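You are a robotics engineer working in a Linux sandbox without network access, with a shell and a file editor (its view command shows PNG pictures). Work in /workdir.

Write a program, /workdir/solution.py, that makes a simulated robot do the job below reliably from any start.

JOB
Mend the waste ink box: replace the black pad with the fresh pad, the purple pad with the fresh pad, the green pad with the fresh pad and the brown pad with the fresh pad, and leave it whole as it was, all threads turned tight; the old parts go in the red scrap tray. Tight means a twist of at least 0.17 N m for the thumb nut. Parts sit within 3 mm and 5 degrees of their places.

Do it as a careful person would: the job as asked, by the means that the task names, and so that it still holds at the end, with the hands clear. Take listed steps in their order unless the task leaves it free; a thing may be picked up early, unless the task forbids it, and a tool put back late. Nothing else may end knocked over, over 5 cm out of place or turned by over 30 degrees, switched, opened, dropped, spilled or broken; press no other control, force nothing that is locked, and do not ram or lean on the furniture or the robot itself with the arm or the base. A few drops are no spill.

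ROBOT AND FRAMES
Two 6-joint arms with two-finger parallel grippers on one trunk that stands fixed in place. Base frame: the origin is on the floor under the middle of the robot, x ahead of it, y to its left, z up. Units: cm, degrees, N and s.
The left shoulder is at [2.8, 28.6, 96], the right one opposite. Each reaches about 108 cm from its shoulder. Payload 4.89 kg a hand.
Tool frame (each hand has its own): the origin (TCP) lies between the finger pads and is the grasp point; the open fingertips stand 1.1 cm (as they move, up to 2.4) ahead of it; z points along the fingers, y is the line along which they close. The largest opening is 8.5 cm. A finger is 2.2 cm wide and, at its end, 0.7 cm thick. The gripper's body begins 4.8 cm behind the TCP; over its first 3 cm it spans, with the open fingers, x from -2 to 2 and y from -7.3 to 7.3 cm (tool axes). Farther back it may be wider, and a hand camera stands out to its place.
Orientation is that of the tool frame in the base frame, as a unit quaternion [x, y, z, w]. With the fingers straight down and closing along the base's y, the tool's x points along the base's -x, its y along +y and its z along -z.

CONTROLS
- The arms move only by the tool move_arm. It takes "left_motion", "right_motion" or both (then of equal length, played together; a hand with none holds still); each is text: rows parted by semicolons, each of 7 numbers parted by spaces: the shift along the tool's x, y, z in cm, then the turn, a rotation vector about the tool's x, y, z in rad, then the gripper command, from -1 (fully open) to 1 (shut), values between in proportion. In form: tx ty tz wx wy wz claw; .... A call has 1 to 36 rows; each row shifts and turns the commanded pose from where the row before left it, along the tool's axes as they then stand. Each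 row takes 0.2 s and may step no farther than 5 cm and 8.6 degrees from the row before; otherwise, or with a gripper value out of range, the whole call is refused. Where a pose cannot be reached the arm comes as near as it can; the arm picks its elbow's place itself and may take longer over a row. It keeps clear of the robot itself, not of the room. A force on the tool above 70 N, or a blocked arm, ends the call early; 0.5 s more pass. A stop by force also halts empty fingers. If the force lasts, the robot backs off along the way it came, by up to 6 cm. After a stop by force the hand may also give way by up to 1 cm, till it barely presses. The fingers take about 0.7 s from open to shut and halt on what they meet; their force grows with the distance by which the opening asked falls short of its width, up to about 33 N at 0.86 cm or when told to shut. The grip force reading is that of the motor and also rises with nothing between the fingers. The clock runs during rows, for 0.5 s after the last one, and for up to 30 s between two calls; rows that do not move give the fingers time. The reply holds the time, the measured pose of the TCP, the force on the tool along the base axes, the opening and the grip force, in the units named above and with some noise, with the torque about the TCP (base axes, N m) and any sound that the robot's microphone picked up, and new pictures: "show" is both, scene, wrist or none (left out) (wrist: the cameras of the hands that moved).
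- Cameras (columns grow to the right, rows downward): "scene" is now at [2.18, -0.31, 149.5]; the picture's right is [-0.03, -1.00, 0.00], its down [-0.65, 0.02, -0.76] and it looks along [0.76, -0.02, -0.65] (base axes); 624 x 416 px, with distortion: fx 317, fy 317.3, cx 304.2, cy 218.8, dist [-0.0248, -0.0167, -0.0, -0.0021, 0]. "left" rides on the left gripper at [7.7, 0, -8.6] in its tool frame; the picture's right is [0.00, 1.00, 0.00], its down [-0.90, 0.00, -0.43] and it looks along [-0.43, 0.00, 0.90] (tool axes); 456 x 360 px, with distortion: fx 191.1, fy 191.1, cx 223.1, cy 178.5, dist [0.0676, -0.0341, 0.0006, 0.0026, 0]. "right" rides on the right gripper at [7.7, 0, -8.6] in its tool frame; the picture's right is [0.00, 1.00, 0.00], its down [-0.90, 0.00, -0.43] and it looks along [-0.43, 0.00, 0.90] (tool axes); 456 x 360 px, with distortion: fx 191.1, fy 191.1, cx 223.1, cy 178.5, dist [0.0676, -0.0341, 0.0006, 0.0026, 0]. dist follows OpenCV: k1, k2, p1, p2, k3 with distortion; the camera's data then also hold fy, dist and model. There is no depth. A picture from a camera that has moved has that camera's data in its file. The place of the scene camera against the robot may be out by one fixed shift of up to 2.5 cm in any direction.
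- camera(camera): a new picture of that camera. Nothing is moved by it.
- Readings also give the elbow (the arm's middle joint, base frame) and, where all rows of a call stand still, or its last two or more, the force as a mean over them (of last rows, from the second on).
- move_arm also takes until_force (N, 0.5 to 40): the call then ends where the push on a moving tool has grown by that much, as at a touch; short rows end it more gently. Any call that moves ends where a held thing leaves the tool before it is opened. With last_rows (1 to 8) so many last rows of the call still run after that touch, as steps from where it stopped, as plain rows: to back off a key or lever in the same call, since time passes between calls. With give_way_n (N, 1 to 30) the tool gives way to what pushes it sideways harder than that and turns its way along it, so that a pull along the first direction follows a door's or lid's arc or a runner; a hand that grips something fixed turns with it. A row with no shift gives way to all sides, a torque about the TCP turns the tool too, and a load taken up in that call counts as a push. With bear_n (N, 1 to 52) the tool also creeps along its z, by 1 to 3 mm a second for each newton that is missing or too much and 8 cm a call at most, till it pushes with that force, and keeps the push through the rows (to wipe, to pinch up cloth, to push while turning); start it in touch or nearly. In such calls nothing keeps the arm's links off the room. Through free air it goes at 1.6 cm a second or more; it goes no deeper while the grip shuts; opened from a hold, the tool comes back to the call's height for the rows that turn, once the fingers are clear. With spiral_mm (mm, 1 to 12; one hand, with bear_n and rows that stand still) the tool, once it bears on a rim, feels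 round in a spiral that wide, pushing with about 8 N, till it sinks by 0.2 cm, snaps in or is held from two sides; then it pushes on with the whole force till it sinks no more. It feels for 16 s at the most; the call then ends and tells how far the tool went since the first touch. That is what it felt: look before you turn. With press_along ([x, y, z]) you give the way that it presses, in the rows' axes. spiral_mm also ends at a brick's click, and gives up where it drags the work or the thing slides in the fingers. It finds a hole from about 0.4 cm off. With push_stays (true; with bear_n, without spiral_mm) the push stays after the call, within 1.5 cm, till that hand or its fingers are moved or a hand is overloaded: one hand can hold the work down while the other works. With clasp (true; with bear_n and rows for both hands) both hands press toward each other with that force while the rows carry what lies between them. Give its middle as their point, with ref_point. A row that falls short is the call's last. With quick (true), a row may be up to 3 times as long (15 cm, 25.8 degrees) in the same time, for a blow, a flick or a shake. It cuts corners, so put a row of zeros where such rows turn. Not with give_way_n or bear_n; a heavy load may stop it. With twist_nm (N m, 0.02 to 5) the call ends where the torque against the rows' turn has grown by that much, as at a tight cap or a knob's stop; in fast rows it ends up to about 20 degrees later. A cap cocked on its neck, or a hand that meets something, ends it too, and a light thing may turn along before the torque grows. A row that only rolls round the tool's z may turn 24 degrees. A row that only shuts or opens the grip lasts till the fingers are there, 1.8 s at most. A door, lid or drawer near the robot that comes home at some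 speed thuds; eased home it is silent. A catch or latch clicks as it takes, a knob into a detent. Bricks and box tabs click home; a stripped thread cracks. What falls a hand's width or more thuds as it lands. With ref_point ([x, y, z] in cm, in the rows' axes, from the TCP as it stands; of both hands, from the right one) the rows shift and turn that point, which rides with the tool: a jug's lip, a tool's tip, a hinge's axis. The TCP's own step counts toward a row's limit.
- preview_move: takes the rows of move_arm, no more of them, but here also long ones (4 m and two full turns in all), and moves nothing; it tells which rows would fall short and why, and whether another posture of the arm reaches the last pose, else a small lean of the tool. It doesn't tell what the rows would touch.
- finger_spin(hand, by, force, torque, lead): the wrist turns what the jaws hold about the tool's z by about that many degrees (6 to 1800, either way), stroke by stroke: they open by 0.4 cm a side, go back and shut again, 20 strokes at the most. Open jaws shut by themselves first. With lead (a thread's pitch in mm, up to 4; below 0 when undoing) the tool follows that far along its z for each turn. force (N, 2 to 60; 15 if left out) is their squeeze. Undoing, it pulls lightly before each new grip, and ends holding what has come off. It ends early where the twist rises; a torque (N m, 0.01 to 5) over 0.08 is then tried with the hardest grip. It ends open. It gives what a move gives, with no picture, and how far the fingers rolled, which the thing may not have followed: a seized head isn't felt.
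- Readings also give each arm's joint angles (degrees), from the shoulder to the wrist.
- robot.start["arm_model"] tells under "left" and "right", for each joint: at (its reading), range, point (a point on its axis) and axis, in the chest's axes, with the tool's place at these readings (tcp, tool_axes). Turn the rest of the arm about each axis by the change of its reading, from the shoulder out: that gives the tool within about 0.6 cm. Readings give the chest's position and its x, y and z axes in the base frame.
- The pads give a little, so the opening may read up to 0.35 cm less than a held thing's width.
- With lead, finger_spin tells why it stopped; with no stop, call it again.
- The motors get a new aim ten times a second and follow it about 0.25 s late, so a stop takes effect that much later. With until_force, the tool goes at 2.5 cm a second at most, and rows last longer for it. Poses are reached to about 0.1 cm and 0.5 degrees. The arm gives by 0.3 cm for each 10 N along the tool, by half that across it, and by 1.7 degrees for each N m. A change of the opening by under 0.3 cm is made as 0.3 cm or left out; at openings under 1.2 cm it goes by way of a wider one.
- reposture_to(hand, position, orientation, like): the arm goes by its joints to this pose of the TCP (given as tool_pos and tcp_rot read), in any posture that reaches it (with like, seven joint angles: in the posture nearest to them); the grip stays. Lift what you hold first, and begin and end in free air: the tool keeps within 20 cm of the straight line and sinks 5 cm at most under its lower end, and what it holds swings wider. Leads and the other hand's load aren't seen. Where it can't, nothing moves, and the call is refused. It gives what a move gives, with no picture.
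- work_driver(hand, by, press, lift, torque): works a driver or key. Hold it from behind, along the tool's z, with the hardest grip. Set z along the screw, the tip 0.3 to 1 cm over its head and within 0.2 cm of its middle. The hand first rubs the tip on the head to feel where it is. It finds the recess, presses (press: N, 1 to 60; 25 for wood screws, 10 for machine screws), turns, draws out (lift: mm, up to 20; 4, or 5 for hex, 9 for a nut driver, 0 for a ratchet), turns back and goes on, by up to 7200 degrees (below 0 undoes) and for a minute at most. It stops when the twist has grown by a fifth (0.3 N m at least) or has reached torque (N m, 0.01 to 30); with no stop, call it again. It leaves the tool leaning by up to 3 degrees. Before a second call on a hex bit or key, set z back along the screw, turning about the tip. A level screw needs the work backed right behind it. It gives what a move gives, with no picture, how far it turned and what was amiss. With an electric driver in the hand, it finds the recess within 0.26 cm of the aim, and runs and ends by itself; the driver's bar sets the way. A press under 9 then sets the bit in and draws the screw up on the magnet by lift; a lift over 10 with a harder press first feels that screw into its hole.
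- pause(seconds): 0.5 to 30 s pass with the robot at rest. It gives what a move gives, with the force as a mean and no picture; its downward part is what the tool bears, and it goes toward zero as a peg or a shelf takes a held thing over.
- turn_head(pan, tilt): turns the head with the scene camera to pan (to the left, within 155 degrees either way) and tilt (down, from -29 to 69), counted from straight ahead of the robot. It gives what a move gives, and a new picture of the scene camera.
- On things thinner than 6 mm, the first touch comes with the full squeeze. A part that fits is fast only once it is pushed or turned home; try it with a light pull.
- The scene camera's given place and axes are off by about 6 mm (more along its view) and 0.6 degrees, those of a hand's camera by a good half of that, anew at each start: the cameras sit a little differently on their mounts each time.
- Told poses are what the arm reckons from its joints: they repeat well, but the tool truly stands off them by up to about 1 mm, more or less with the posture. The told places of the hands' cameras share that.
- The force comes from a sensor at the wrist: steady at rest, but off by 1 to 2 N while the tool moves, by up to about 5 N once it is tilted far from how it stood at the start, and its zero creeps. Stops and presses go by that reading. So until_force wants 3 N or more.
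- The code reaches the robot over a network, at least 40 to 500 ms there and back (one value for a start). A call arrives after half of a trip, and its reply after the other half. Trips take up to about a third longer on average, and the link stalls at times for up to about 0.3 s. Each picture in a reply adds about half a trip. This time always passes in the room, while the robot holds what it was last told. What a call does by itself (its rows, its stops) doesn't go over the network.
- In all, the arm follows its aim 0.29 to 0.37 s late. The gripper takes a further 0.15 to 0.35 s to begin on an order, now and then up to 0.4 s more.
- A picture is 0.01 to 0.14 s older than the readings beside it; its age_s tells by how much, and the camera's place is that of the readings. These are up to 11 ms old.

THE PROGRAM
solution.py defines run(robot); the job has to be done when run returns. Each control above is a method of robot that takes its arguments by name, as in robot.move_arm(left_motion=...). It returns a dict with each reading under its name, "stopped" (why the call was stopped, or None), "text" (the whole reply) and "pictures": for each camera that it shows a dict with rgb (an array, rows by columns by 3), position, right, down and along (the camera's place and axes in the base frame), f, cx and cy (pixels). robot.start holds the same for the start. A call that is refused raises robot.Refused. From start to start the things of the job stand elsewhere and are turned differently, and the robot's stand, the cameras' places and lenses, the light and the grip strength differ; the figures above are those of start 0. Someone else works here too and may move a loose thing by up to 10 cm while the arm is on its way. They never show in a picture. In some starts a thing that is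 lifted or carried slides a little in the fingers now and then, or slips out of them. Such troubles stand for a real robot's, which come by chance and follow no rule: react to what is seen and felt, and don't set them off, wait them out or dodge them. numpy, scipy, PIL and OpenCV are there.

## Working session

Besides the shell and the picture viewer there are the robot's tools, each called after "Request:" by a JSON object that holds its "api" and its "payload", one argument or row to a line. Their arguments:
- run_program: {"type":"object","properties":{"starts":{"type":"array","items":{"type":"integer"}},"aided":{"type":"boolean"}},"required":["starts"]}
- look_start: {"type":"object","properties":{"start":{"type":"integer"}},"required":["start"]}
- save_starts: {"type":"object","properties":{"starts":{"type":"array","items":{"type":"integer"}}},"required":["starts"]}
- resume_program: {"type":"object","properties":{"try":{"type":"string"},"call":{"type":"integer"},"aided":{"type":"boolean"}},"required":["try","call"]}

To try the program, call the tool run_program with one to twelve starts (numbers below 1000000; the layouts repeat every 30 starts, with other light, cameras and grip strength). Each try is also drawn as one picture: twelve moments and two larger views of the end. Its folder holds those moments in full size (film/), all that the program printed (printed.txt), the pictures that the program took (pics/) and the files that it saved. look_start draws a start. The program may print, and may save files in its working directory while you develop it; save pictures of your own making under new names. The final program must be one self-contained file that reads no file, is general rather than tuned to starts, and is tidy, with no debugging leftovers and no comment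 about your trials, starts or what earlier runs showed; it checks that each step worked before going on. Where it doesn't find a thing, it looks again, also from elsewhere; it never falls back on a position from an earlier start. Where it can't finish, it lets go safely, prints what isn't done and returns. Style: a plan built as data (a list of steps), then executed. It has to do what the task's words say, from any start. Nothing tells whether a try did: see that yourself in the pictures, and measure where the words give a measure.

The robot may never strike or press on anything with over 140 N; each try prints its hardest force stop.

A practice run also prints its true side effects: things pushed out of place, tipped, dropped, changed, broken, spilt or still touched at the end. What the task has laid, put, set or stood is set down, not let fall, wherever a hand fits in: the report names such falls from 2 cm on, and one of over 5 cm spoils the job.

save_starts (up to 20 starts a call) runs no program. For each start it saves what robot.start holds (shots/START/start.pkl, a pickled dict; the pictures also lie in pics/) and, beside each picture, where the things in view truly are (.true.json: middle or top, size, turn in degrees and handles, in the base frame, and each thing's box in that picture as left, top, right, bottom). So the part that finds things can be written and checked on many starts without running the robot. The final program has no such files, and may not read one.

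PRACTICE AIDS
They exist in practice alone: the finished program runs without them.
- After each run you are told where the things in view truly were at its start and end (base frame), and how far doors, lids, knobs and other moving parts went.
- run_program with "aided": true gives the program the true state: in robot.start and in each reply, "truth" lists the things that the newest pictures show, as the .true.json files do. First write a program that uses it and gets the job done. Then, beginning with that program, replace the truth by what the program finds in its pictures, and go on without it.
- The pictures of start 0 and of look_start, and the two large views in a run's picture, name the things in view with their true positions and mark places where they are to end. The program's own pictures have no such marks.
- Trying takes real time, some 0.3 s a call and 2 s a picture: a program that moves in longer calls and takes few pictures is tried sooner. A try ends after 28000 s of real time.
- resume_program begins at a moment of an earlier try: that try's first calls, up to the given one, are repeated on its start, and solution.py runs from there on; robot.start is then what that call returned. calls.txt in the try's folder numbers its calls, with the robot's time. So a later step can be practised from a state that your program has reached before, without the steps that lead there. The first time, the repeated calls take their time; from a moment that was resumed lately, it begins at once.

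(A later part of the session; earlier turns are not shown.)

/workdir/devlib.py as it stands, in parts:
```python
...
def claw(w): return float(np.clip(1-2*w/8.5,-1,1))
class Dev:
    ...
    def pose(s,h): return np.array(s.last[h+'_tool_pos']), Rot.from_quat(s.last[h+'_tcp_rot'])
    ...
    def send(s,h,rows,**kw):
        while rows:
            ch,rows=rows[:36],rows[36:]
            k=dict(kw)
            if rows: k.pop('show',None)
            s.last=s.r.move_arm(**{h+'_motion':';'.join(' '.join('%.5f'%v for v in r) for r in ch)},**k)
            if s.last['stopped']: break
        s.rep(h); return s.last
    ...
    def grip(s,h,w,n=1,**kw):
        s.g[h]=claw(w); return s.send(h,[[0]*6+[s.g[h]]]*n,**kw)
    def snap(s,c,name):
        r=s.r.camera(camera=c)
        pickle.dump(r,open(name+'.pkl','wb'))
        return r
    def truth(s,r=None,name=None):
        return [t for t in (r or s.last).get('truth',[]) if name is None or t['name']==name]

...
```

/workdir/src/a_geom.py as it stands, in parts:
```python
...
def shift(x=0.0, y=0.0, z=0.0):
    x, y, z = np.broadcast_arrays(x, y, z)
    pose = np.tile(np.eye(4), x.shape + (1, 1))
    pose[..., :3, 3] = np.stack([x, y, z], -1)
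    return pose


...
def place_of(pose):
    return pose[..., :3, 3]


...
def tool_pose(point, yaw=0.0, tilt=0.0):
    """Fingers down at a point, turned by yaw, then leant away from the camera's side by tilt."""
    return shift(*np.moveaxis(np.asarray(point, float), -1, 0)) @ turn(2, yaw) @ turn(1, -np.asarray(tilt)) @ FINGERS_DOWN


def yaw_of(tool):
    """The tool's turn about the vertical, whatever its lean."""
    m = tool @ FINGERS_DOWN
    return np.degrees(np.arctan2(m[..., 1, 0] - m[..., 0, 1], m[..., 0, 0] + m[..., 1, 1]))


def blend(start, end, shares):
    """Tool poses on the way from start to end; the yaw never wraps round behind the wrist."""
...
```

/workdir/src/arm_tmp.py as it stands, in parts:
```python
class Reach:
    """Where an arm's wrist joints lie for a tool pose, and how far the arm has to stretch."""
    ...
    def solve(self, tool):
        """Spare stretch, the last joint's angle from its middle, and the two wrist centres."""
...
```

```bash
cd /workdir; cat runs/008_start0/printed.txt | cut -c1-220
```

```text
253.0 [86.73, -3.0, 82.6] 0.1 -0.1 -0.0 F [0.2, -0.1, 0.6] Tz 0.02 w 3.46 gf 0.0  []
255.1 [86.69, -3.0, 82.62] -130.1 -0.2 -0.1 F [0.1, 0.0, 0.3] Tz 0.01 w 3.46 gf 0.0  []
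256.5 [86.71, -3.03, 82.58] -130.1 -0.2 0.2 F [-1.0, -0.2, -0.3] Tz 0.0 w 2.43 gf 19.2  []
258.0 [86.7, -3.03, 82.59] -130.1 -0.3 0.0 F [-1.7, 0.5, -0.4] Tz 0.0 w 2.43 gf 18.3 stopped in row 4 (right hand): the force on the tool changed by as muc []
261.4 [86.71, -3.01, 82.58] 159.9 -0.1 0.0 F [-0.3, -0.2, 0.1] Tz 0.01 w 2.43 gf 18.4  []
263.2 [86.72, -3.03, 83.1] 159.9 -0.1 0.0 F [-0.2, 0.1, -0.7] Tz 0.0 w 2.43 gf 17.8  []
264.5 [86.73, -3.03, 84.59] 159.9 -0.1 -0.1 F [0.6, 0.1, -0.3] Tz -0.01 w 2.43 gf 18.4  []
      thumb nut [86.7, -3.0, 82.6] [2.4, 2.4, 1.4] -168.0 0 [81.9, 83.3]
265.8 [86.74, -2.95, 83.83] 159.9 -0.1 0.0 F [0.4, -0.1, -0.3] Tz 0.02 w 2.43 gf 18.1  []
268.2 [86.8, -2.94, 83.38] 160.3 0.3 -0.2 F [0.3, 0.3, 0.7] Tz 0.02 w 2.43 gf 18.1 stopped in row 9 (right hand): the force on the tool changed by as muc []
      thumb nut [86.8, -2.9, 81.4] [2.4, 2.4, 1.4] -167.0 1 [80.7, 82.1]
270.1 [86.8, -2.94, 83.38] 160.3 0.4 -0.2 F [-0.1, 0.1, 3.4] Tz 0.01 w 2.43 gf 18.6  []
274.2 [86.7, -3.05, 82.54] -129.9 -0.2 0.2 F [-5.0, -3.7, 2.6] Tz 0.04 w 2.43 gf 18.4  []
      thumb nut [86.7, -3.0, 80.6] [2.4, 2.4, 1.4] -96.0 0 [79.9, 81.3]
275.9 [86.75, -3.06, 82.54] -129.9 -0.4 0.2 F [-2.6, -3.0, 0.0] Tz 0.02 w 2.43 gf 18.9  []
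278.1 [86.73, -3.06, 82.53] -130.1 -0.4 0.3 F [0.1, 0.6, 0.3] Tz 0.02 w 3.55 gf 0.1  []
281.7 [86.79, -2.94, 82.73] 160.1 0.3 -0.1 F [0.1, 0.0, 0.0] Tz -0.01 w 3.55 gf 0.2  []
282.7 [86.7, -3.05, 82.53] 160.1 -0.2 0.0 F [0.0, -0.1, 0.2] Tz 0.0 w 3.55 gf 0.1  []
284.4 [86.7, -3.07, 82.52] 160.1 -0.2 0.2 F [-0.1, -0.1, 0.1] Tz 0.01 w 2.37 gf 18.0  []
289.4 [86.66, -3.06, 82.45] -129.9 -0.2 0.1 F [-0.9, -2.5, 0.4] Tz 0.04 w 2.37 gf 17.5  []
      thumb nut [86.7, -3.0, 80.5] [2.4, 2.4, 1.4] -26.0 0 [79.8, 81.2]
291.1 [86.69, -2.96, 82.45] -129.8 -0.2 0.2 F [0.4, 0.2, 0.3] Tz 0.01 w 3.49 gf 0.1  []
294.5 [86.7, -2.97, 82.49] 160.1 0.0 0.2 F [0.6, 0.7, -0.7] Tz 0.01 w 3.49 gf 0.0  []
295.5 [86.71, -2.97, 82.5] 159.9 0.0 0.1 F [0.5, 0.8, -0.3] Tz 0.0 w 3.49 gf 0.1  []
297.2 [86.68, -3.08, 82.37] 160.0 -0.1 -0.1 F [0.1, 0.2, 0.1] Tz 0.02 w 2.4 gf 17.7  []
301.0 [86.7, -3.04, 82.31] -129.7 -0.1 -0.2 F [-0.7, 0.2, -0.3] Tz 0.06 w 2.4 gf 17.2  []
302.5 [86.73, -3.06, 82.41] -129.8 -0.1 -0.0 F [0.0, 0.1, -0.1] Tz 0.0 w 3.52 gf 0.1  []
305.9 [86.71, -3.06, 82.43] 159.9 -0.3 0.1 F [-0.1, 0.2, -0.1] Tz 0.01 w 3.52 gf 0.0  []
306.9 [86.71, -2.94, 82.31] 160.0 0.2 -0.2 F [0.2, -0.1, -0.1] Tz 0.02 w 3.52 gf 0.0  []
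308.4 [86.68, -3.01, 82.32] 159.9 0.2 0.1 F [-0.6, -3.0, 0.3] Tz 0.02 w 2.43 gf 17.0  []
311.8 [86.6, -3.06, 82.24] -129.8 0.0 0.3 F [-0.4, -3.0, -0.3] Tz 0.04 w 2.43 gf 17.0  []
313.2 [86.63, -2.98, 82.31] -129.9 0.0 0.3 F [0.2, -0.2, 0.4] Tz 0.01 w 3.52 gf 0.0  []
316.7 [86.64, -2.99, 82.31] 160.2 0.1 -0.0 F [-0.1, 0.3, 0.3] Tz 0.02 w 3.52 gf 0.1  []
317.7 [86.74, -3.0, 82.37] 160.1 0.1 -0.0 F [0.3, 0.1, 0.2] Tz 0.01 w 3.52 gf 0.1  []
319.4 [86.72, -3.05, 82.36] 160.0 0.1 0.1 F [-0.8, -2.8, 0.3] Tz 0.01 w 2.37 gf 18.3  []
323.2 [86.73, -3.02, 82.29] -129.9 -0.1 -0.0 F [-0.7, -3.4, 0.4] Tz 0.04 w 2.37 gf 18.3  []
324.6 [86.71, -2.94, 82.34] -129.9 -0.0 0.1 F [-0.2, 0.1, 0.8] Tz 0.01 w 3.49 gf 0.1  []
328.0 [86.7, -3.0, 82.32] 159.9 0.1 -0.0 F [-0.1, 0.5, 0.3] Tz 0.01 w 3.52 gf 0.1  []
329.1 [86.71, -2.99, 82.23] 160.2 0.0 0.0 F [-0.4, 0.3, 0.3] Tz 0.0 w 3.49 gf 0.1  []
330.7 [86.69, -3.03, 82.23] 160.2 0.0 0.2 F [-1.3, -2.7, 0.4] Tz 0.01 w 2.43 gf 17.4  []
334.2 [86.72, -3.06, 82.14] -129.8 -0.3 0.0 F [-1.2, -2.3, 0.0] Tz 0.04 w 2.43 gf 17.6  []
      thumb nut [86.7, -3.0, 80.2] [2.4, 2.4, 1.4] -105.0 0 [79.5, 80.9]
335.9 [86.71, -2.95, 82.24] -129.9 0.1 -0.5 F [0.2, 0.1, 0.1] Tz 0.01 w 3.55 gf 0.1  []
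339.3 [86.73, -2.96, 82.22] 160.0 0.0 0.0 F [0.0, -0.2, 0.1] Tz 0.03 w 3.55 gf 0.0  []
340.4 [86.72, -2.97, 82.11] 159.9 0.0 0.0 F [0.3, 0.0, 0.5] Tz 0.01 w 3.55 gf 0.0  []
342.0 [86.72, -3.07, 82.09] 159.9 0.0 0.0 F [-0.3, 0.1, 1.2] Tz 0.01 w 2.43 gf 18.1  []
352.0 [86.74, -3.05, 82.02] -129.6 0.0 -0.1 F [-0.1, 0.0, -1.5] Tz 0.02 w 2.43 gf 17.2  []
354.4 [86.73, -3.08, 82.13] -129.6 0.0 -0.1 F [-0.2, 0.3, -0.2] Tz 0.03 w 3.52 gf 0.1  []
357.8 [86.7, -3.05, 82.12] 160.3 0.0 0.1 F [0.0, -0.1, 0.5] Tz 0.0 w 3.52 gf 0.1  []
358.8 [86.71, -2.95, 82.01] 159.7 -0.2 -0.4 F [0.1, 0.2, 0.2] Tz 0.01 w 3.52 gf 0.0  []
360.3 [86.67, -3.03, 82.03] 159.7 -0.2 -0.2 F [-0.7, -2.4, 0.4] Tz 0.04 w 2.37 gf 18.3  []
366.9 [86.68, -3.03, 81.94] -130.2 -0.1 -0.0 F [-1.2, -3.1, -0.3] Tz 0.05 w 2.37 gf 18.2  []
368.1 [86.69, -2.94, 82.04] -129.7 0.2 -0.3 F [-0.3, 0.1, 0.6] Tz 0.0 w 3.49 gf 0.2  []
371.8 [86.71, -2.95, 82.02] 160.0 -0.2 -0.2 F [0.4, 0.7, 0.4] Tz -0.01 w 3.49 gf 0.0  []
372.8 [86.69, -3.05, 82.02] 160.0 -0.1 -0.1 F [0.0, 0.3, 0.5] Tz 0.0 w 3.49 gf 0.1  []
374.1 [86.69, -3.04, 82.04] 160.0 0.2 0.1 F [0.6, 0.1, 0.8] Tz 0.01 w 2.43 gf 17.7  []
375.7 [86.7, -3.06, 82.03] 130.5 0.1 -0.0 F [0.0, 0.6, 0.6] Tz -0.03 w 2.4 gf 17.7 stopped in row 5 (right hand): the torque grew by the amount asked; th []
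      thumb nut [86.7, -3.0, 80.0] [2.4, 2.4, 1.4] -1.0 0 [79.3, 80.7]
377.6 [86.69, -3.05, 82.03] 127.9 0.2 0.1 F [0.1, 0.4, 0.4] Tz 0.16 w 2.4 gf 17.0  []
379.0 [86.69, -3.06, 82.03] 125.1 0.2 -0.1 F [-0.8, -0.2, 0.0] Tz 0.13 w 2.4 gf 17.7  []
380.4 [86.69, -3.06, 82.03] 122.2 0.2 -0.1 F [0.0, 0.5, 0.1] Tz 0.21 w 2.4 gf 17.1  []
393.5 [86.69, -3.08, 82.04] 115.4 0.1 -0.2 F [0.0, 0.3, 0.2] Tz 0.01 w 3.68 gf 0.0 the twist at the wrist rose to the torque asked for [('fingers rolled', '0.0'), ('strokes', '2')]
, tilt: [-1.6, 40.7]
fingers rolled: 0.0
strokes: 2
stopped: the twist at the wrist rose to the torque asked for
      thumb nut [86.7, -3.0, 80.0] [2.4, 2.4, 1.4] -18.0 0 [79.3, 80.7]
395.4 [86.69, -3.08, 82.04] 115.4 0.2 -0.3 F [0.2, 0.1, -0.1] Tz 0.01 w 2.37 gf 32.2  []
396.8 [86.7, -3.08, 82.04] 117.1 0.2 -0.1 F [-0.2, -0.4, 1.4] Tz -0.13 w 2.37 gf 32.6  []
398.2 [86.7, -3.08, 82.04] 118.9 0.1 -0.2 F [-0.4, -0.3, 0.7] Tz -0.16 w 2.37 gf 32.5  []
399.7 [86.7, -3.09, 82.04] 121.0 0.2 -0.3 F [0.1, 0.2, 1.1] Tz -0.19 w 2.37 gf 33.5  []
401.1 [86.71, -3.09, 82.04] 122.8 0.1 -0.2 F [0.0, 1.1, 0.7] Tz -0.19 w 2.37 gf 32.8  []
402.5 [86.71, -3.09, 82.04] 124.8 0.2 -0.2 F [1.0, 0.1, 1.1] Tz -0.19 w 2.37 gf 32.6  []
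404.0 [86.72, -3.09, 82.04] 127.1 0.2 -0.2 F [-0.8, 0.3, 0.9] Tz -0.17 w 2.37 gf 32.6  []
```

```bash
cd /workdir; cat > exp.py <<'EOF'
exec(open('/workdir/src/a_geom.py').read()); exec(open('/workdir/src/arm_tmp.py').read())
def run(robot):
    d=Dev(robot); st=robot.start
    RE={h:Reach(st['arm_model'][h],np.array(st['chest position'])) for h in ('left','right')}
    n=[0]
    def go(h,p,yaw=0,tilt=0,look=None,**kw):
        T=tool_pose(p,yaw,tilt); p0,R0=d.pose(h); T0=shift(*p0); T0[:3,:3]=R0.as_matrix()
        pts=[(place_of(x),Rot.from_matrix(x[:3,:3])) for x in blend(T0,T,[.5,1] if abs(yaw-yaw_of(T0))>100 else [1])]
        rows=d.rows(h,pts,kw.pop('step',4.5),8.0)
        if look: rows+= [[0]*6+[d.g[h]]]*2; kw['show']='wrist'
        r=d.send(h,rows,**kw)
        if look: pickle.dump(dict(r,hand=h),open('%02d_%s.pkl'%(n[0],look),'wb')); n[0]+=1
        return r
    go('left',[50,42,105]); go('right',[50,-42,105])
    r=d.snap('scene','scene')
    B=np.array(d.truth(r,'box cover')[0]['centre']); B[2]=0
    pads=d.truth(r,'fresh pad')
    h=max(RE,key=lambda h:RE[h].solve(tool_pose(B+[0,0,85]))[0]); sg=1 if h=='right' else -1
    go(h,B+[-8,3,96],0,5,'over')
    go(h,B+[0,0,85.5],0,0,'cal')
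    go(h,B+[0,0,85.5],90,0,'cal')
    go(h,B+[0,0,85.5],-90,0,'cal')
    go(h,B+[0,0,86.5],sg*90,25,'cal')
    go(h,B+[0,0,86.5],sg*90,0)
    best=max(pads,key=lambda t:RE[h].solve(tool_pose(np.array(t['centre'])+[0,0,8]))[0]+3*min(3,min(np.linalg.norm(np.array(t['centre'])-u['centre'])-5 for u in pads if u is not t)))
    P=np.array(best['centre']); P[2]=0; yaw=(best['yaw']+90)%180-90
    d.g[h]=claw(6.4)
    go(h,P+[0,0,86.5],yaw,0)
    r=go(h,P+[0,0,83.5],yaw,0,'hover')
    best=min(d.truth(r,'fresh pad'),key=lambda t:np.linalg.norm(np.array(t['centre'][:2])-P[:2]))
    if np.linalg.norm(np.array(best['centre'][:2])-P[:2])>0.3:
        print('moved',P,best); P=np.array(best['centre']); P[2]=0; yaw=(best['yaw']+90)%180-90
        go(h,P+[0,0,83.5],yaw,0,'hover')
    go(h,P+[0,0,79.25],yaw,0,step=0.5,until_force=6)
    d.grip(h,0)
    go(h,P+[0,0,82],yaw,0,'held',step=1)
    go(h,P+[0,0,82],yaw,-20,'held')
    go(h,P+[0,0,82],yaw,40*np.sign(yaw*sg+.1)*(abs(yaw)>45)+25*(abs(yaw)<=45))
    d.grip(h,7.5)
    go(h,P+[0,0,86],yaw,0,'fallen')
    go(h,B+[-8,3,96],0,5,'over')
    go(h,[48,-5*sg,118],90,0); d.snap('scene','side')
EOF
cat devlib.py exp.py > solution.py
```

```text
(no output)
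```

Request:
{"api": "run_program", "payload": {
  "starts": [1,2,3,7,8,16],
  "aided": true
}}

```text
start 1: the program ran to its end; ended at 52 s after 21 calls; force stops 0; side effects: none; picture: runs/009_start1/film.png
truly, at the start (base frame, cm): fresh pad middle [74.1, 8.6, 76.5], turned -159.0 degrees; fresh pad middle [76.9, -0.3, 76.5], turned 63.0 degrees; fresh pad middle [83.9, -0.6, 76.5], turned 67.0 degrees; fresh pad middle [70.4, -16.1, 76.5], turned 65.0 degrees; box cover middle [81.7, -13.0, 78.2], turned -90.0 degrees; thumb nut middle [81.7, -13.0, 80.0], turned -90.0 degrees; red scrap tray top [78.2, -34.0, 75.0], turned -90.0 degrees
truly, at the end (base frame, cm): fresh pad middle [74.1, 8.6, 76.5], turned -159.0 degrees; fresh pad middle [76.9, -0.3, 76.5], turned 63.0 degrees; fresh pad middle [83.9, -0.6, 76.5], turned 67.0 degrees; fresh pad middle [70.5, -16.0, 75.8], turned 48.0 degrees; box cover middle [81.7, -13.0, 78.2], turned -90.0 degrees; thumb nut middle [81.7, -13.0, 80.0], turned -90.0 degrees; red scrap tray top [78.2, -34.0, 75.0], turned -90.0 degrees
2.4 [49.96, 41.98, 104.95] 0.0 -0.1 -0.3 F [0.4, 0.3, 0.0] Tz 0.0 w 8.52 gf 0.1  []
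3.8 [49.99, -42.01, 104.99] 0.0 0.0 0.2 F [0.3, -0.2, -0.2] Tz -0.01 w 8.52 gf 0.0  []
7.2 [73.71, -10.04, 95.9] 0.2 -5.0 -0.4 F [0.0, -0.8, -0.9] Tz 0.0 w 8.52 gf 0.0  []
9.1 [81.71, -12.98, 85.46] -0.2 0.1 0.2 F [0.0, 0.2, -0.2] Tz 0.0 w 8.52 gf 0.0  []
12.8 [81.69, -12.97, 85.45] 90.0 0.0 0.0 F [-0.2, -0.2, -0.2] Tz -0.01 w 8.52 gf 0.0  []
18.9 [81.71, -12.97, 85.48] -90.1 -0.1 -0.1 F [0.2, -0.1, -0.1] Tz 0.0 w 8.52 gf 0.1  []
25.0 [81.66, -12.98, 86.47] 90.1 -24.8 -0.2 F [-0.9, -0.7, 0.0] Tz -0.07 w 8.52 gf 0.0  []
26.7 [81.7, -13.03, 86.52] 89.8 -0.3 0.0 F [-0.2, -0.4, -0.3] Tz 0.0 w 8.52 gf 0.0  []
28.5 [70.41, -16.14, 86.56] 65.2 0.3 -0.1 F [0.1, 0.2, -0.7] Tz -0.01 w 6.45 gf 0.1  []
29.9 [70.37, -16.12, 83.45] 64.9 -0.1 0.1 F [0.2, 0.3, 0.0] Tz 0.0 w 6.45 gf 0.1  []
32.6 [70.4, -16.08, 79.22] 64.9 -0.1 0.1 F [0.0, -0.1, 0.6] Tz 0.0 w 6.45 gf 0.1  []
35.4 [70.41, -16.06, 79.41] 64.9 -0.1 0.2 F [-0.6, -0.6, 4.2] Tz 0.0 w 3.24 gf 43.6  []
37.2 [70.33, -16.05, 81.84] 64.9 -0.1 0.2 F [0.1, -0.1, -0.1] Tz -0.02 w 3.24 gf 43.0  []
39.1 [70.5, -16.12, 82.03] 64.9 20.3 -0.4 F [-0.6, 1.4, 0.0] Tz 0.06 w 3.24 gf 43.7  []
41.6 [70.41, -16.16, 81.98] 65.1 -40.2 0.3 F [0.2, -2.9, -1.4] Tz 0.13 w 3.24 gf 43.4  []
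43.2 [70.42, -16.16, 81.98] 65.1 -40.3 0.3 F [0.0, -2.9, -1.5] Tz 0.11 w 7.56 gf 0.0  []
45.6 [70.34, -16.05, 85.99] 64.7 0.3 0.0 F [0.3, -0.4, 0.0] Tz -0.01 w 7.56 gf 0.0  []
48.7 [73.65, -10.0, 96.02] 0.5 -5.2 -0.0 F [0.3, -1.0, -1.3] Tz 0.0 w 7.56 gf 0.1  []
52.0 [47.96, -4.89, 117.95] 89.7 0.1 -0.1 F [0.3, -0.1, -0.8] Tz -0.03 w 7.56 gf 0.1  []

start 2: the program ran to its end; ended at 51 s after 21 calls; force stops 0; side effects: none; picture: runs/009_start2/film.png
truly, at the start (base frame, cm): fresh pad middle [89.7, 29.3, 76.5], turned -23.0 degrees; fresh pad middle [77.6, 26.5, 76.5], turned 84.0 degrees; fresh pad middle [77.6, 4.7, 76.5], turned -168.0 degrees; fresh pad middle [90.8, 15.9, 76.5], turned 89.0 degrees; box cover middle [86.7, 2.0, 78.2], turned -90.0 degrees; thumb nut middle [86.7, 2.0, 80.0], turned -90.0 degrees; red scrap tray top [83.2, -19.0, 75.0], turned -90.0 degrees; scrap tray middle [83.2, -19.0, 76.0], turned -90.0 degrees; grey job board middle [83.2, 2.0, 74.7], turned -90.0 degrees; waste ink box middle [86.7, 2.0, 77.6], turned -90.0 degrees
truly, at the end (base frame, cm): fresh pad middle [89.7, 29.3, 76.5], turned -23.0 degrees; fresh pad middle [77.6, 26.2, 75.8], turned 102.0 degrees; fresh pad middle [77.6, 4.7, 76.5], turned -168.0 degrees; fresh pad middle [90.8, 15.9, 76.5], turned 89.0 degrees; box cover middle [86.7, 2.0, 78.2], turned -90.0 degrees; thumb nut middle [86.7, 2.0, 80.0], turned -90.0 degrees; red scrap tray top [83.2, -19.0, 75.0], turned -90.0 degrees
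truly, parts that move: control panel turns from 0 (shut) to 72 (open) degrees: 57 at the start, 57 to 57 on the way, 57 at the end; output tray slides from 0 (shut) to 160 (open) mm: 160 at the start, 160 to 160 on the way, 160 at the end
1.6 [49.98, 42.0, 104.95] 0.0 -0.2 -0.1 F [0.1, 0.0, 0.4] Tz 0.0 w 8.51 gf 0.0  []
3.6 [50.03, -42.02, 105.03] -0.0 -0.2 0.2 F [0.0, 0.1, -0.4] Tz -0.02 w 8.51 gf 0.0  []
7.2 [78.67, 5.1, 95.97] 0.2 -5.2 -0.1 F [-0.6, 0.7, -0.1] Tz -0.01 w 8.51 gf 0.0  []
9.3 [86.7, 1.93, 85.44] -0.3 0.2 0.1 F [-0.5, 0.5, 0.3] Tz 0.01 w 8.51 gf 0.2  []
12.9 [86.71, 2.02, 85.6] 90.0 0.1 -0.1 F [-0.3, 0.2, -0.2] Tz 0.0 w 8.51 gf 0.0  []
19.0 [86.71, 2.02, 85.58] -89.7 0.2 0.1 F [-0.2, 0.5, -0.1] Tz -0.01 w 8.51 gf 0.1  []
21.1 [86.69, 2.01, 86.55] -90.2 -25.1 -0.0 F [-1.8, -1.6, -0.2] Tz 0.14 w 8.51 gf 0.1  []
22.8 [86.64, 1.98, 86.53] -90.0 -0.1 -0.1 F [-0.3, 0.3, 0.6] Tz 0.0 w 8.51 gf 0.2  []
28.0 [77.67, 26.52, 86.5] 83.9 0.1 0.2 F [-0.1, 0.5, 0.3] Tz 0.02 w 6.44 gf 0.1  []
29.4 [77.6, 26.51, 83.48] 83.9 -0.0 -0.3 F [-0.4, 0.1, -0.1] Tz -0.01 w 6.44 gf 0.0  []
32.1 [77.61, 26.5, 79.26] 83.8 -0.4 0.4 F [0.3, 0.5, 0.2] Tz 0.01 w 6.44 gf 0.0  []
34.4 [77.59, 26.5, 79.43] 83.9 -0.4 0.3 F [-0.2, 0.8, 4.9] Tz 0.01 w 3.33 gf 34.0  []
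36.2 [77.58, 26.47, 81.85] 84.4 0.1 0.2 F [-0.3, 0.6, -0.4] Tz -0.01 w 3.33 gf 33.5  []
38.0 [77.6, 26.56, 82.02] 83.9 19.9 -0.4 F [-0.9, -1.1, 0.1] Tz 0.07 w 3.33 gf 33.0  []
39.5 [77.6, 26.49, 82.02] 83.5 40.2 -0.3 F [-1.5, -2.4, -0.2] Tz 0.16 w 3.33 gf 33.4  []
41.1 [77.6, 26.5, 81.99] 83.5 40.2 -0.3 F [-1.6, -2.2, -0.1] Tz 0.19 w 7.47 gf 0.0  []
43.5 [77.62, 26.45, 86.08] 84.0 0.0 0.2 F [-0.1, 0.6, -0.4] Tz -0.01 w 7.47 gf 0.0  []
47.0 [78.74, 4.97, 95.85] -0.0 -5.2 0.1 F [-0.3, 0.6, 0.0] Tz -0.01 w 7.47 gf 0.1  []
50.3 [48.04, 5.04, 118.18] 90.0 0.0 0.2 F [0.2, 0.2, 0.1] Tz -0.01 w 7.47 gf 0.1  []

start 3: the program ran to its end; ended at 49 s after 21 calls; force stops 0; side effects: none; picture: runs/009_start3/film.png
truly, at the start (base frame, cm): fresh pad middle [84.6, 19.3, 76.5], turned 13.0 degrees; fresh pad middle [80.3, 11.3, 76.5], turned -38.0 degrees; fresh pad middle [70.3, 18.3, 76.5], turned -68.0 degrees; fresh pad middle [74.2, -12.6, 76.5], turned 14.0 degrees; box cover middle [81.7, -8.0, 78.2], turned -90.0 degrees; thumb nut middle [81.7, -8.0, 80.0], turned -90.0 degrees; red scrap tray top [78.2, -29.0, 75.0], turned -90.0 degrees; spray bottle trigger middle [95.5, 58.6, 96.5], turned to -0.0 degrees (shut 0.0, open 20.0); spray bottle middle [95.5, 55.0, 87.5], turned -90.0 degrees; scrap tray middle [78.2, -29.0, 76.0], turned -90.0 degrees; stop key middle [111.3, 20.0, 85.8], slid to -0.0 (shut 0.0, open 0.1); control panel middle [112.8, 25.5, 86.1], turned to 57.0 degrees (shut 0.0, open 72.0); grey job board middle [78.2, -8.0, 74.7], turned -90.0 degrees; start key middle [111.3, 16.8, 85.8], slid to -0.0 (shut 0.0, open 0.1)
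truly, at the end (base frame, cm): fresh pad middle [84.6, 19.3, 76.5], turned 13.0 degrees; fresh pad middle [80.3, 11.3, 76.5], turned -38.0 degrees; fresh pad middle [70.3, 18.3, 76.5], turned -68.0 degrees; fresh pad middle [76.3, -12.0, 76.5], turned 12.0 degrees; box cover middle [81.7, -8.0, 78.2], turned -90.0 degrees; thumb nut middle [81.7, -8.0, 80.0], turned -90.0 degrees; red scrap tray top [78.2, -29.0, 75.0], turned -90.0 degrees
truly, parts that move: spray bottle trigger turns from 0 (shut) to 20 (open) degrees: -0 at the start, -0 to -0 on the way, -0 at the end; stop key slides from 0 (shut) to 1 (open) mm: -0 at the start, -0 to -0 on the way, -0 at the end; control panel turns from 0 (shut) to 72 (open) degrees: 57 at the start, 57 to 57 on the way, 57 at the end; start key slides from 0 (shut) to 1 (open) mm: -0 at the start, -0 to -0 on the way, -0 at the end; feed key slides from 0 (shut) to 1 (open) mm: -0 at the start, -0 to -0 on the way, -0 at the end; clean key slides from 0 (shut) to 1 (open) mm: -0 at the start, -0 to -0 on the way, -0 at the end; ink key slides from 0 (shut) to 1 (open) mm: -0 at the start, -0 to -0 on the way, -0 at the end
1.9 [49.96, 41.99, 104.89] -0.1 -0.2 0.0 F [-0.1, 0.1, -0.1] Tz -0.01 w 8.53 gf 0.0  []
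3.7 [50.01, -42.03, 105.05] 0.0 0.0 0.2 F [-0.3, 0.5, 1.4] Tz -0.02 w 8.53 gf 0.1  []
7.0 [73.67, -5.01, 95.8] -0.2 -5.2 -0.2 F [-0.8, -0.3, 0.1] Tz -0.02 w 8.53 gf 0.2  []
8.8 [81.76, -7.98, 85.46] 0.2 0.1 0.0 F [-0.3, 0.3, 0.7] Tz -0.01 w 8.53 gf 0.1  []
12.4 [81.67, -7.98, 85.45] 90.0 0.1 0.1 F [-1.5, 0.0, 0.7] Tz 0.01 w 8.53 gf 0.0  []
18.4 [81.67, -7.95, 85.45] -89.8 0.0 -0.2 F [-0.3, 0.6, 1.0] Tz 0.0 w 8.53 gf 0.0  []
24.4 [81.65, -8.06, 86.44] 89.7 -25.3 -0.3 F [-0.4, -1.5, 1.0] Tz -0.01 w 8.53 gf 0.2  []
26.0 [81.71, -7.94, 86.57] 90.0 0.1 0.1 F [-0.9, -0.3, 0.6] Tz -0.02 w 8.53 gf 0.1  []
28.8 [74.27, -12.59, 86.46] 13.9 0.1 0.0 F [0.0, 0.6, 0.7] Tz -0.03 w 6.43 gf 0.0  []
30.1 [74.18, -12.7, 83.44] 14.5 -0.3 -0.0 F [-0.6, 0.1, 0.9] Tz -0.01 w 6.43 gf 0.0  []
32.7 [74.13, -12.6, 79.27] 14.0 0.3 0.0 F [-0.3, 0.2, 1.5] Tz 0.01 w 6.39 gf 0.0  []
35.1 [74.19, -12.6, 79.53] 14.1 0.3 0.2 F [-1.7, -0.9, 6.6] Tz 0.01 w 3.26 gf 37.2  []
36.8 [74.15, -12.61, 81.7] 13.6 -0.1 -0.2 F [-0.5, -0.3, 0.5] Tz -0.02 w 3.26 gf 37.0  []
38.6 [74.24, -12.54, 82.03] 14.1 20.0 0.0 F [-0.8, 0.9, 0.7] Tz 0.05 w 3.26 gf 37.0  []
40.6 [74.19, -12.61, 81.98] 14.1 -25.1 -0.1 F [0.2, -0.5, 0.6] Tz 0.05 w 3.26 gf 37.2  []
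42.2 [74.2, -12.61, 81.98] 14.1 -25.1 -0.1 F [-0.2, -0.5, 0.7] Tz 0.04 w 7.51 gf 0.1  []
44.1 [74.21, -12.6, 85.99] 14.1 0.2 0.1 F [-1.0, -0.2, 1.0] Tz -0.02 w 7.51 gf 0.0  []
45.9 [73.74, -5.0, 96.0] -0.3 -5.2 0.0 F [-0.2, -0.8, 1.0] Tz -0.01 w 7.51 gf 0.0  []
49.2 [47.98, -4.9, 118.04] 90.0 0.2 0.1 F [-0.3, 0.2, 0.5] Tz -0.01 w 7.51 gf 0.0  []

start 7: the program ran to its end; ended at 51 s after 21 calls; force stops 0; side effects: none; picture: runs/009_start7/film.png
truly, at the start (base frame, cm): fresh pad middle [69.5, 0.8, 76.5], turned -154.0 degrees; fresh pad middle [81.1, 28.7, 76.5], turned -87.0 degrees; fresh pad middle [65.3, 13.6, 76.5], turned 74.0 degrees; fresh pad middle [66.3, 24.3, 76.5], turned -107.0 degrees; box cover middle [76.7, 2.0, 78.2], turned -90.0 degrees; thumb nut middle [76.7, 2.0, 80.0], turned -90.0 degrees; red scrap tray top [73.2, -19.0, 75.0], turned -90.0 degrees; scrap tray middle [73.2, -19.0, 76.0], turned -90.0 degrees; waste ink beaker middle [92.0, -41.5, 77.8], turned -90.0 degrees; grey job board middle [73.2, 2.0, 74.7], turned -90.0 degrees; waste ink box middle [76.7, 2.0, 77.6], turned -90.0 degrees; funnel middle [92.5, -21.5, 76.9], turned -70.0 degrees; waste ink box leaflet middle [91.5, 2.8, 87.2], turned -90.0 degrees
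truly, at the end (base frame, cm): fresh pad middle [69.5, 0.8, 76.5], turned -154.0 degrees; fresh pad middle [81.1, 28.7, 76.5], turned -87.0 degrees; fresh pad middle [65.3, 13.6, 76.5], turned 74.0 degrees; fresh pad middle [66.4, 24.1, 75.8], turned -89.0 degrees; box cover middle [76.7, 2.0, 78.2], turned -90.0 degrees; thumb nut middle [76.7, 2.0, 80.0], turned -90.0 degrees; red scrap tray top [73.2, -19.0, 75.0], turned -90.0 degrees; scrap tray middle [73.2, -19.0, 76.0], turned -90.0 degrees
truly, parts that move: mouse button slides from 0 (shut) to 1 (open) mm: -0 at the start, -0 to -0 on the way, -0 at the end; stop key slides from 0 (shut) to 1 (open) mm: -0 at the start, -0 to -0 on the way, -0 at the end; control panel turns from 0 (shut) to 72 (open) degrees: 57 at the start, 57 to 57 on the way, 57 at the end; output tray slides from 0 (shut) to 160 (open) mm: 160 at the start, 160 to 160 on the way, 160 at the end
1.6 [49.99, 42.0, 104.93] 0.1 -0.1 -0.2 F [0.6, -0.5, -0.6] Tz 0.0 w 8.51 gf 0.0  []
3.2 [49.94, -41.99, 105.0] -0.0 -0.5 0.1 F [0.7, -0.3, 0.0] Tz -0.02 w 8.51 gf 0.0  []
6.8 [68.6, 4.85, 96.02] -0.1 -5.0 0.2 F [0.3, 0.0, -0.2] Tz 0.01 w 8.51 gf 0.0  []
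8.9 [76.77, 2.04, 85.46] -0.1 -0.2 -0.1 F [-0.1, 0.0, -0.2] Tz 0.0 w 8.51 gf 0.0  []
12.7 [76.69, 1.94, 85.48] 90.0 0.1 0.1 F [0.1, -0.2, -0.2] Tz -0.01 w 8.51 gf 0.1  []
18.8 [76.7, 1.98, 85.54] -89.7 -0.1 -0.1 F [0.1, -0.1, 0.1] Tz 0.01 w 8.51 gf 0.0  []
21.0 [76.62, 1.99, 86.5] -90.1 -24.8 0.2 F [-0.1, -0.6, -2.5] Tz 0.03 w 8.51 gf 0.0  []
22.8 [76.72, 1.97, 86.47] -90.2 -0.0 -0.2 F [0.5, 0.2, 0.0] Tz 0.0 w 8.51 gf 0.1  []
28.0 [66.24, 24.26, 86.47] 73.0 -0.2 -0.3 F [0.0, -0.4, -0.4] Tz 0.0 w 6.43 gf 0.1  []
29.4 [66.33, 24.33, 83.47] 72.9 -0.1 0.2 F [0.3, 0.2, -0.5] Tz 0.0 w 6.43 gf 0.1  []
32.2 [66.34, 24.34, 79.19] 73.4 0.4 0.2 F [0.1, -0.1, 0.5] Tz 0.02 w 6.43 gf 0.0  []
34.4 [66.34, 24.31, 79.33] 73.4 0.3 -0.2 F [0.1, 0.6, 2.7] Tz -0.01 w 3.28 gf 38.3  []
36.2 [66.28, 24.29, 81.88] 72.7 -0.1 0.3 F [-0.1, 0.0, -0.5] Tz -0.02 w 3.28 gf 37.9  []
38.2 [66.36, 24.34, 82.02] 72.8 20.0 -0.1 F [-0.3, -1.0, -1.6] Tz -0.01 w 3.28 gf 37.5  []
39.7 [66.29, 24.27, 81.97] 73.2 39.9 -0.2 F [-0.9, -1.2, -3.4] Tz 0.04 w 3.28 gf 37.8  []
41.4 [66.28, 24.29, 82.06] 73.3 39.9 -0.2 F [-0.4, -1.1, -3.1] Tz 0.01 w 7.52 gf 0.1  []
43.6 [66.28, 24.29, 85.96] 72.5 0.2 -0.0 F [-0.2, 0.0, -0.2] Tz -0.02 w 7.52 gf 0.1  []
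46.9 [68.82, 5.0, 96.0] 0.2 -4.9 0.1 F [0.2, 0.3, -0.2] Tz 0.01 w 7.52 gf 0.1  []
50.3 [48.04, 5.06, 118.0] 89.9 0.2 -0.0 F [0.4, -0.1, 0.1] Tz -0.02 w 7.52 gf 0.0  []

start 8: the program ran to its end; ended at 49 s after 21 calls; force stops 0; side effects: none; picture: runs/009_start8/film.png
truly, at the start (base frame, cm): fresh pad middle [83.0, 24.6, 76.5], turned -138.0 degrees; fresh pad middle [82.1, 11.2, 76.5], turned 67.0 degrees; fresh pad middle [74.7, 21.6, 76.5], turned 47.0 degrees; fresh pad middle [82.6, 16.8, 76.5], turned -81.0 degrees; box cover middle [81.7, -3.0, 78.2], turned -90.0 degrees; thumb nut middle [81.7, -3.0, 80.0], turned -90.0 degrees; red scrap tray top [78.2, -24.0, 75.0], turned -90.0 degrees; scrap tray middle [78.2, -24.0, 76.0], turned -90.0 degrees; grey job board middle [78.2, -3.0, 74.7], turned -90.0 degrees; waste ink box middle [81.7, -3.0, 77.6], turned -90.0 degrees
truly, at the end (base frame, cm): fresh pad middle [83.0, 24.6, 76.5], turned -138.0 degrees; fresh pad middle [82.1, 11.2, 76.5], turned 67.0 degrees; fresh pad middle [74.7, 21.6, 76.5], turned 47.0 degrees; fresh pad middle [82.6, 16.8, 76.5], turned -81.0 degrees; box cover middle [81.7, -3.0, 78.2], turned -90.0 degrees; thumb nut middle [81.7, -3.0, 80.0], turned -90.0 degrees; red scrap tray top [78.2, -24.0, 75.0], turned -90.0 degrees
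truly, parts that move: control panel turns from 0 (shut) to 72 (open) degrees: 57 at the start, 57 to 57 on the way, 57 at the end; output tray slides from 0 (shut) to 160 (open) mm: 160 at the start, 160 to 160 on the way, 160 at the end
2.0 [49.93, 42.03, 105.0] -0.1 -0.1 -0.2 F [0.2, -0.3, -0.2] Tz -0.01 w 8.51 gf 0.1  []
3.6 [50.02, -41.99, 105.02] -0.0 -0.1 0.2 F [-0.1, 1.4, -1.0] Tz 0.01 w 8.51 gf 0.0  []
7.4 [73.63, -0.04, 95.65] -0.2 -4.9 -0.4 F [0.1, 0.3, -0.1] Tz 0.01 w 8.51 gf 0.1  []
9.4 [81.67, -2.97, 85.51] 0.1 0.1 0.3 F [0.0, 0.0, -0.5] Tz 0.03 w 8.51 gf 0.1  []
13.1 [81.72, -2.95, 85.56] 90.2 0.1 0.1 F [-0.2, 0.4, 0.0] Tz 0.01 w 8.51 gf 0.1  []
19.3 [81.72, -2.94, 85.53] -90.1 -0.2 0.3 F [-0.2, 0.4, -0.8] Tz -0.01 w 8.51 gf 0.0  []
25.5 [81.73, -3.02, 86.54] 89.8 -25.2 0.3 F [0.5, 1.5, -0.7] Tz 0.06 w 8.51 gf 0.1  []
27.2 [81.66, -2.99, 86.51] 89.8 -0.1 -0.2 F [0.0, 0.1, -0.5] Tz 0.0 w 8.51 gf 0.1  []
29.3 [75.54, 17.38, 86.34] 54.4 -0.2 -0.2 F [-0.8, -0.5, 0.0] Tz 0.0 w 6.44 gf 0.0  [('right hand out of reach, ', 'row 6 (row 6: joint 3 at its end (1 is at the shoulder); sho')]
30.4 [75.3, 17.96, 85.81] 53.4 -0.3 -0.2 F [-0.4, 0.1, -0.3] Tz 0.02 w 6.44 gf 0.0  [('right hand out of reach, ', 'row 1 (row 1: joint 3 at its end (1 is at the shoulder); sho')]
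32.8 [74.99, 19.08, 83.36] 50.7 -0.7 -0.2 F [0.1, 0.7, -0.3] Tz 0.03 w 6.44 gf 0.1  [('right hand out of reach, ', 'row 7 (row 7: joint 3 at its end (1 is at the shoulder); sho')]
34.6 [74.99, 19.08, 83.35] 50.8 -0.7 -0.2 F [0.0, 0.8, -0.2] Tz 0.03 w 0.0 gf 30.0  []
35.7 [74.78, 19.39, 83.19] 50.3 -0.7 -0.2 F [0.0, 0.6, -0.3] Tz 0.02 w 0.0 gf 29.1  [('right hand out of reach, ', 'row 1 (row 1: joint 3 at its end (1 is at the shoulder); sho')]
36.9 [74.72, 19.35, 83.05] 50.3 -0.5 -0.2 F [0.1, 0.7, 0.2] Tz 0.01 w 0.0 gf 29.7  [('right hand out of reach, ', 'row 1 (row 1: joint 3 at its end (1 is at the shoulder); sho')]
38.9 [74.65, 21.55, 82.04] 47.1 -39.8 -0.1 F [-1.0, 0.2, -0.5] Tz -0.02 w 0.0 gf 30.1  []
40.8 [74.68, 21.55, 82.03] 47.1 -39.9 -0.2 F [-0.8, 0.3, -0.5] Tz -0.01 w 7.52 gf 0.0  []
42.7 [74.62, 21.48, 85.63] 47.1 -4.6 -0.1 F [-0.8, 0.4, 0.5] Tz 0.0 w 7.52 gf 0.0  [('right hand out of reach, ', 'row 5 (row 5: joint 3 at its end (1 is at the shoulder); sho')]
45.4 [73.59, -0.02, 95.97] -0.1 -4.9 0.1 F [-0.3, -0.1, -0.3] Tz -0.01 w 7.52 gf 0.1  []
48.7 [48.11, -4.87, 118.04] 89.8 0.1 -0.2 F [-0.2, 0.3, -0.8] Tz 0.0 w 7.52 gf 0.1  []

start 16: the program ran to its end; ended at 58 s after 21 calls; force stops 0; side effects: none; picture: runs/009_start16/film.png
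truly, at the start (base frame, cm): fresh pad middle [75.9, -2.1, 76.5], turned 90.0 degrees; fresh pad middle [91.6, 2.4, 76.5], turned -16.0 degrees; fresh pad middle [87.5, 13.7, 76.5], turned -74.0 degrees; fresh pad middle [75.8, 9.2, 76.5], turned -82.0 degrees; box cover middle [86.7, -13.0, 78.2], turned -90.0 degrees; thumb nut middle [86.7, -13.0, 80.0], turned -90.0 degrees; red scrap tray top [83.2, -34.0, 75.0], turned -90.0 degrees; scrap tray middle [83.2, -34.0, 76.0], turned -90.0 degrees; grey job board middle [83.2, -13.0, 74.7], turned -90.0 degrees
truly, at the end (base frame, cm): fresh pad middle [75.9, -1.9, 75.8], turned 70.0 degrees; fresh pad middle [91.6, 2.4, 76.5], turned -16.0 degrees; fresh pad middle [87.5, 13.7, 76.5], turned -74.0 degrees; fresh pad middle [75.8, 9.2, 76.5], turned -82.0 degrees; box cover middle [86.7, -13.0, 78.2], turned -90.0 degrees; thumb nut middle [86.7, -13.0, 80.0], turned -90.0 degrees; red scrap tray top [83.2, -34.0, 75.0], turned -90.0 degrees
2.0 [49.92, 42.0, 104.98] 0.0 -0.1 -0.3 F [0.2, -1.1, 0.2] Tz 0.0 w 8.53 gf 0.0  []
3.6 [49.97, -41.97, 104.97] -0.0 -0.1 0.1 F [0.2, -0.3, -0.1] Tz -0.02 w 8.53 gf 0.1  []
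7.5 [78.66, -10.03, 95.86] -0.2 -4.7 -0.3 F [0.1, -0.6, -0.1] Tz 0.01 w 8.53 gf 0.1  []
9.6 [86.77, -12.94, 85.49] 0.5 -0.2 0.1 F [0.3, 0.1, 0.3] Tz 0.02 w 8.53 gf 0.0  []
13.5 [86.69, -12.96, 85.5] 89.9 -0.3 0.2 F [0.3, 0.0, 0.4] Tz -0.01 w 8.53 gf 0.0  []
19.8 [86.7, -13.02, 85.52] -90.2 -0.3 0.0 F [0.3, 0.0, 0.0] Tz 0.0 w 8.53 gf 0.1  []
26.1 [86.66, -12.96, 86.58] 90.0 -25.1 -0.1 F [-0.3, -0.5, -1.1] Tz 0.06 w 8.53 gf 0.0  []
28.0 [86.67, -12.99, 86.49] 90.0 -0.2 -0.1 F [0.1, -0.2, 0.1] Tz 0.02 w 8.53 gf 0.0  []
33.8 [75.97, -2.1, 86.38] -90.2 -0.5 -0.2 F [0.1, -0.1, -0.3] Tz -0.01 w 6.43 gf 0.0  []
35.3 [75.86, -2.11, 83.57] -90.0 0.3 0.3 F [0.4, 0.2, 0.1] Tz -0.01 w 6.43 gf 0.1  []
38.2 [75.93, -2.11, 79.18] -90.0 -0.2 0.1 F [0.0, -0.1, -0.1] Tz 0.0 w 6.39 gf 0.1  []
40.6 [75.89, -2.11, 79.41] -90.0 -0.2 0.1 F [-0.4, -0.1, 4.2] Tz 0.0 w 3.23 gf 42.1  []
42.6 [75.88, -2.1, 81.8] -90.0 0.0 -0.5 F [0.0, 0.4, -0.2] Tz -0.03 w 3.23 gf 42.0  []
44.6 [75.93, -2.13, 82.01] -89.9 20.0 0.5 F [-0.3, 0.2, -0.7] Tz 0.03 w 3.23 gf 42.4  []
46.4 [75.9, -2.12, 82.02] -90.3 39.9 -0.1 F [0.2, -0.2, -1.1] Tz 0.09 w 3.23 gf 42.0  []
48.1 [75.88, -2.1, 82.01] -90.2 39.8 -0.1 F [-0.2, -0.2, -0.9] Tz 0.05 w 7.55 gf 0.1  []
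50.5 [75.86, -2.08, 85.97] -89.8 0.2 -0.1 F [0.2, 0.3, -0.3] Tz -0.03 w 7.55 gf 0.0  []
54.4 [78.76, -10.04, 95.99] -0.1 -5.0 0.0 F [-0.1, 0.4, -0.2] Tz -0.05 w 7.55 gf 0.0  []
57.8 [48.06, -4.99, 118.13] 90.2 0.2 0.0 F [0.0, -0.2, -0.4] Tz 0.01 w 7.55 gf 0.0  []
```

```bash
cd /workdir; ls runs; for r in runs/0{09,1?}_*; do ls -l --time-style=full-iso $r/scene.pkl $r/side.pkl | awk '{print $7}' | cut -c1-8 | tr '\n' ' '; grep -c . $r/printed.txt; grep -E "moved|stopped|reach" $r/printed.txt | cut -c1-200; done
```

```text
002_start1
004_start0
005_start0
006_start0
007_start0
008_start0
009_start1
009_start16
009_start2
009_start3
009_start7
009_start8
08:17:19 08:18:29 19
08:16:36 08:17:59 19
08:16:36 08:17:51 19
08:16:36 08:17:50 19
08:17:21 08:18:27 19
08:16:36 08:17:44 19
29.3 [75.54, 17.38, 86.34] 54.4 -0.2 -0.2 F [-0.8, -0.5, 0.0] Tz 0.0 w 6.44 gf 0.0  [('right hand out of reach, ', 'row 6 (row 6: joint 3 at its end (1 is at the shoulder); sho')]
30.4 [75.3, 17.96, 85.81] 53.4 -0.3 -0.2 F [-0.4, 0.1, -0.3] Tz 0.02 w 6.44 gf 0.0  [('right hand out of reach, ', 'row 1 (row 1: joint 3 at its end (1 is at the shoulder); sho')]
32.8 [74.99, 19.08, 83.36] 50.7 -0.7 -0.2 F [0.1, 0.7, -0.3] Tz 0.03 w 6.44 gf 0.1  [('right hand out of reach, ', 'row 7 (row 7: joint 3 at its end (1 is at the shoulder); sho')]
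35.7 [74.78, 19.39, 83.19] 50.3 -0.7 -0.2 F [0.0, 0.6, -0.3] Tz 0.02 w 0.0 gf 29.1  [('right hand out of reach, ', 'row 1 (row 1: joint 3 at its end (1 is at the shoulder); sho')]
36.9 [74.72, 19.35, 83.05] 50.3 -0.5 -0.2 F [0.1, 0.7, 0.2] Tz 0.01 w 0.0 gf 29.7  [('right hand out of reach, ', 'row 1 (row 1: joint 3 at its end (1 is at the shoulder); sho')]
42.7 [74.62, 21.48, 85.63] 47.1 -4.6 -0.1 F [-0.8, 0.4, 0.5] Tz 0.0 w 7.52 gf 0.0  [('right hand out of reach, ', 'row 5 (row 5: joint 3 at its end (1 is at the shoulder); sho')]ls: cannot access 'runs/01?_*/scene.pkl': No such file or directory
ls: cannot access 'runs/01?_*/side.pkl': No such file or directory
grep: runs/01?_*/printed.txt: No such file or directory
grep: runs/01?_*/printed.txt: No such file or directory
```

```bash
cd /workdir; python3 - <<'EOF'
import pickle,cv2,numpy as np,glob
def g(s,n):
    r=pickle.load(open(glob.glob(f'runs/009_start{s}/{n}*.pkl')[0],'rb'))
    return list(r['pictures'].values())[0]['rgb'][:,:,::-1]
rows=[np.hstack([g(s,n) for n in ('00','05','06','08')]) for s in (1,7,16)]
cv2.imwrite('tmp/a.png',np.vstack(rows))
a=g(2,'side');b=g(3,'side')
cv2.imwrite('tmp/b.png',cv2.resize((255*(a[0:260,150:420]/255.)**.6).astype(np.uint8),None,fx=2.5,fy=2.5,interpolation=cv2.INTER_CUBIC))
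EOF
```

```text
(no output)
```

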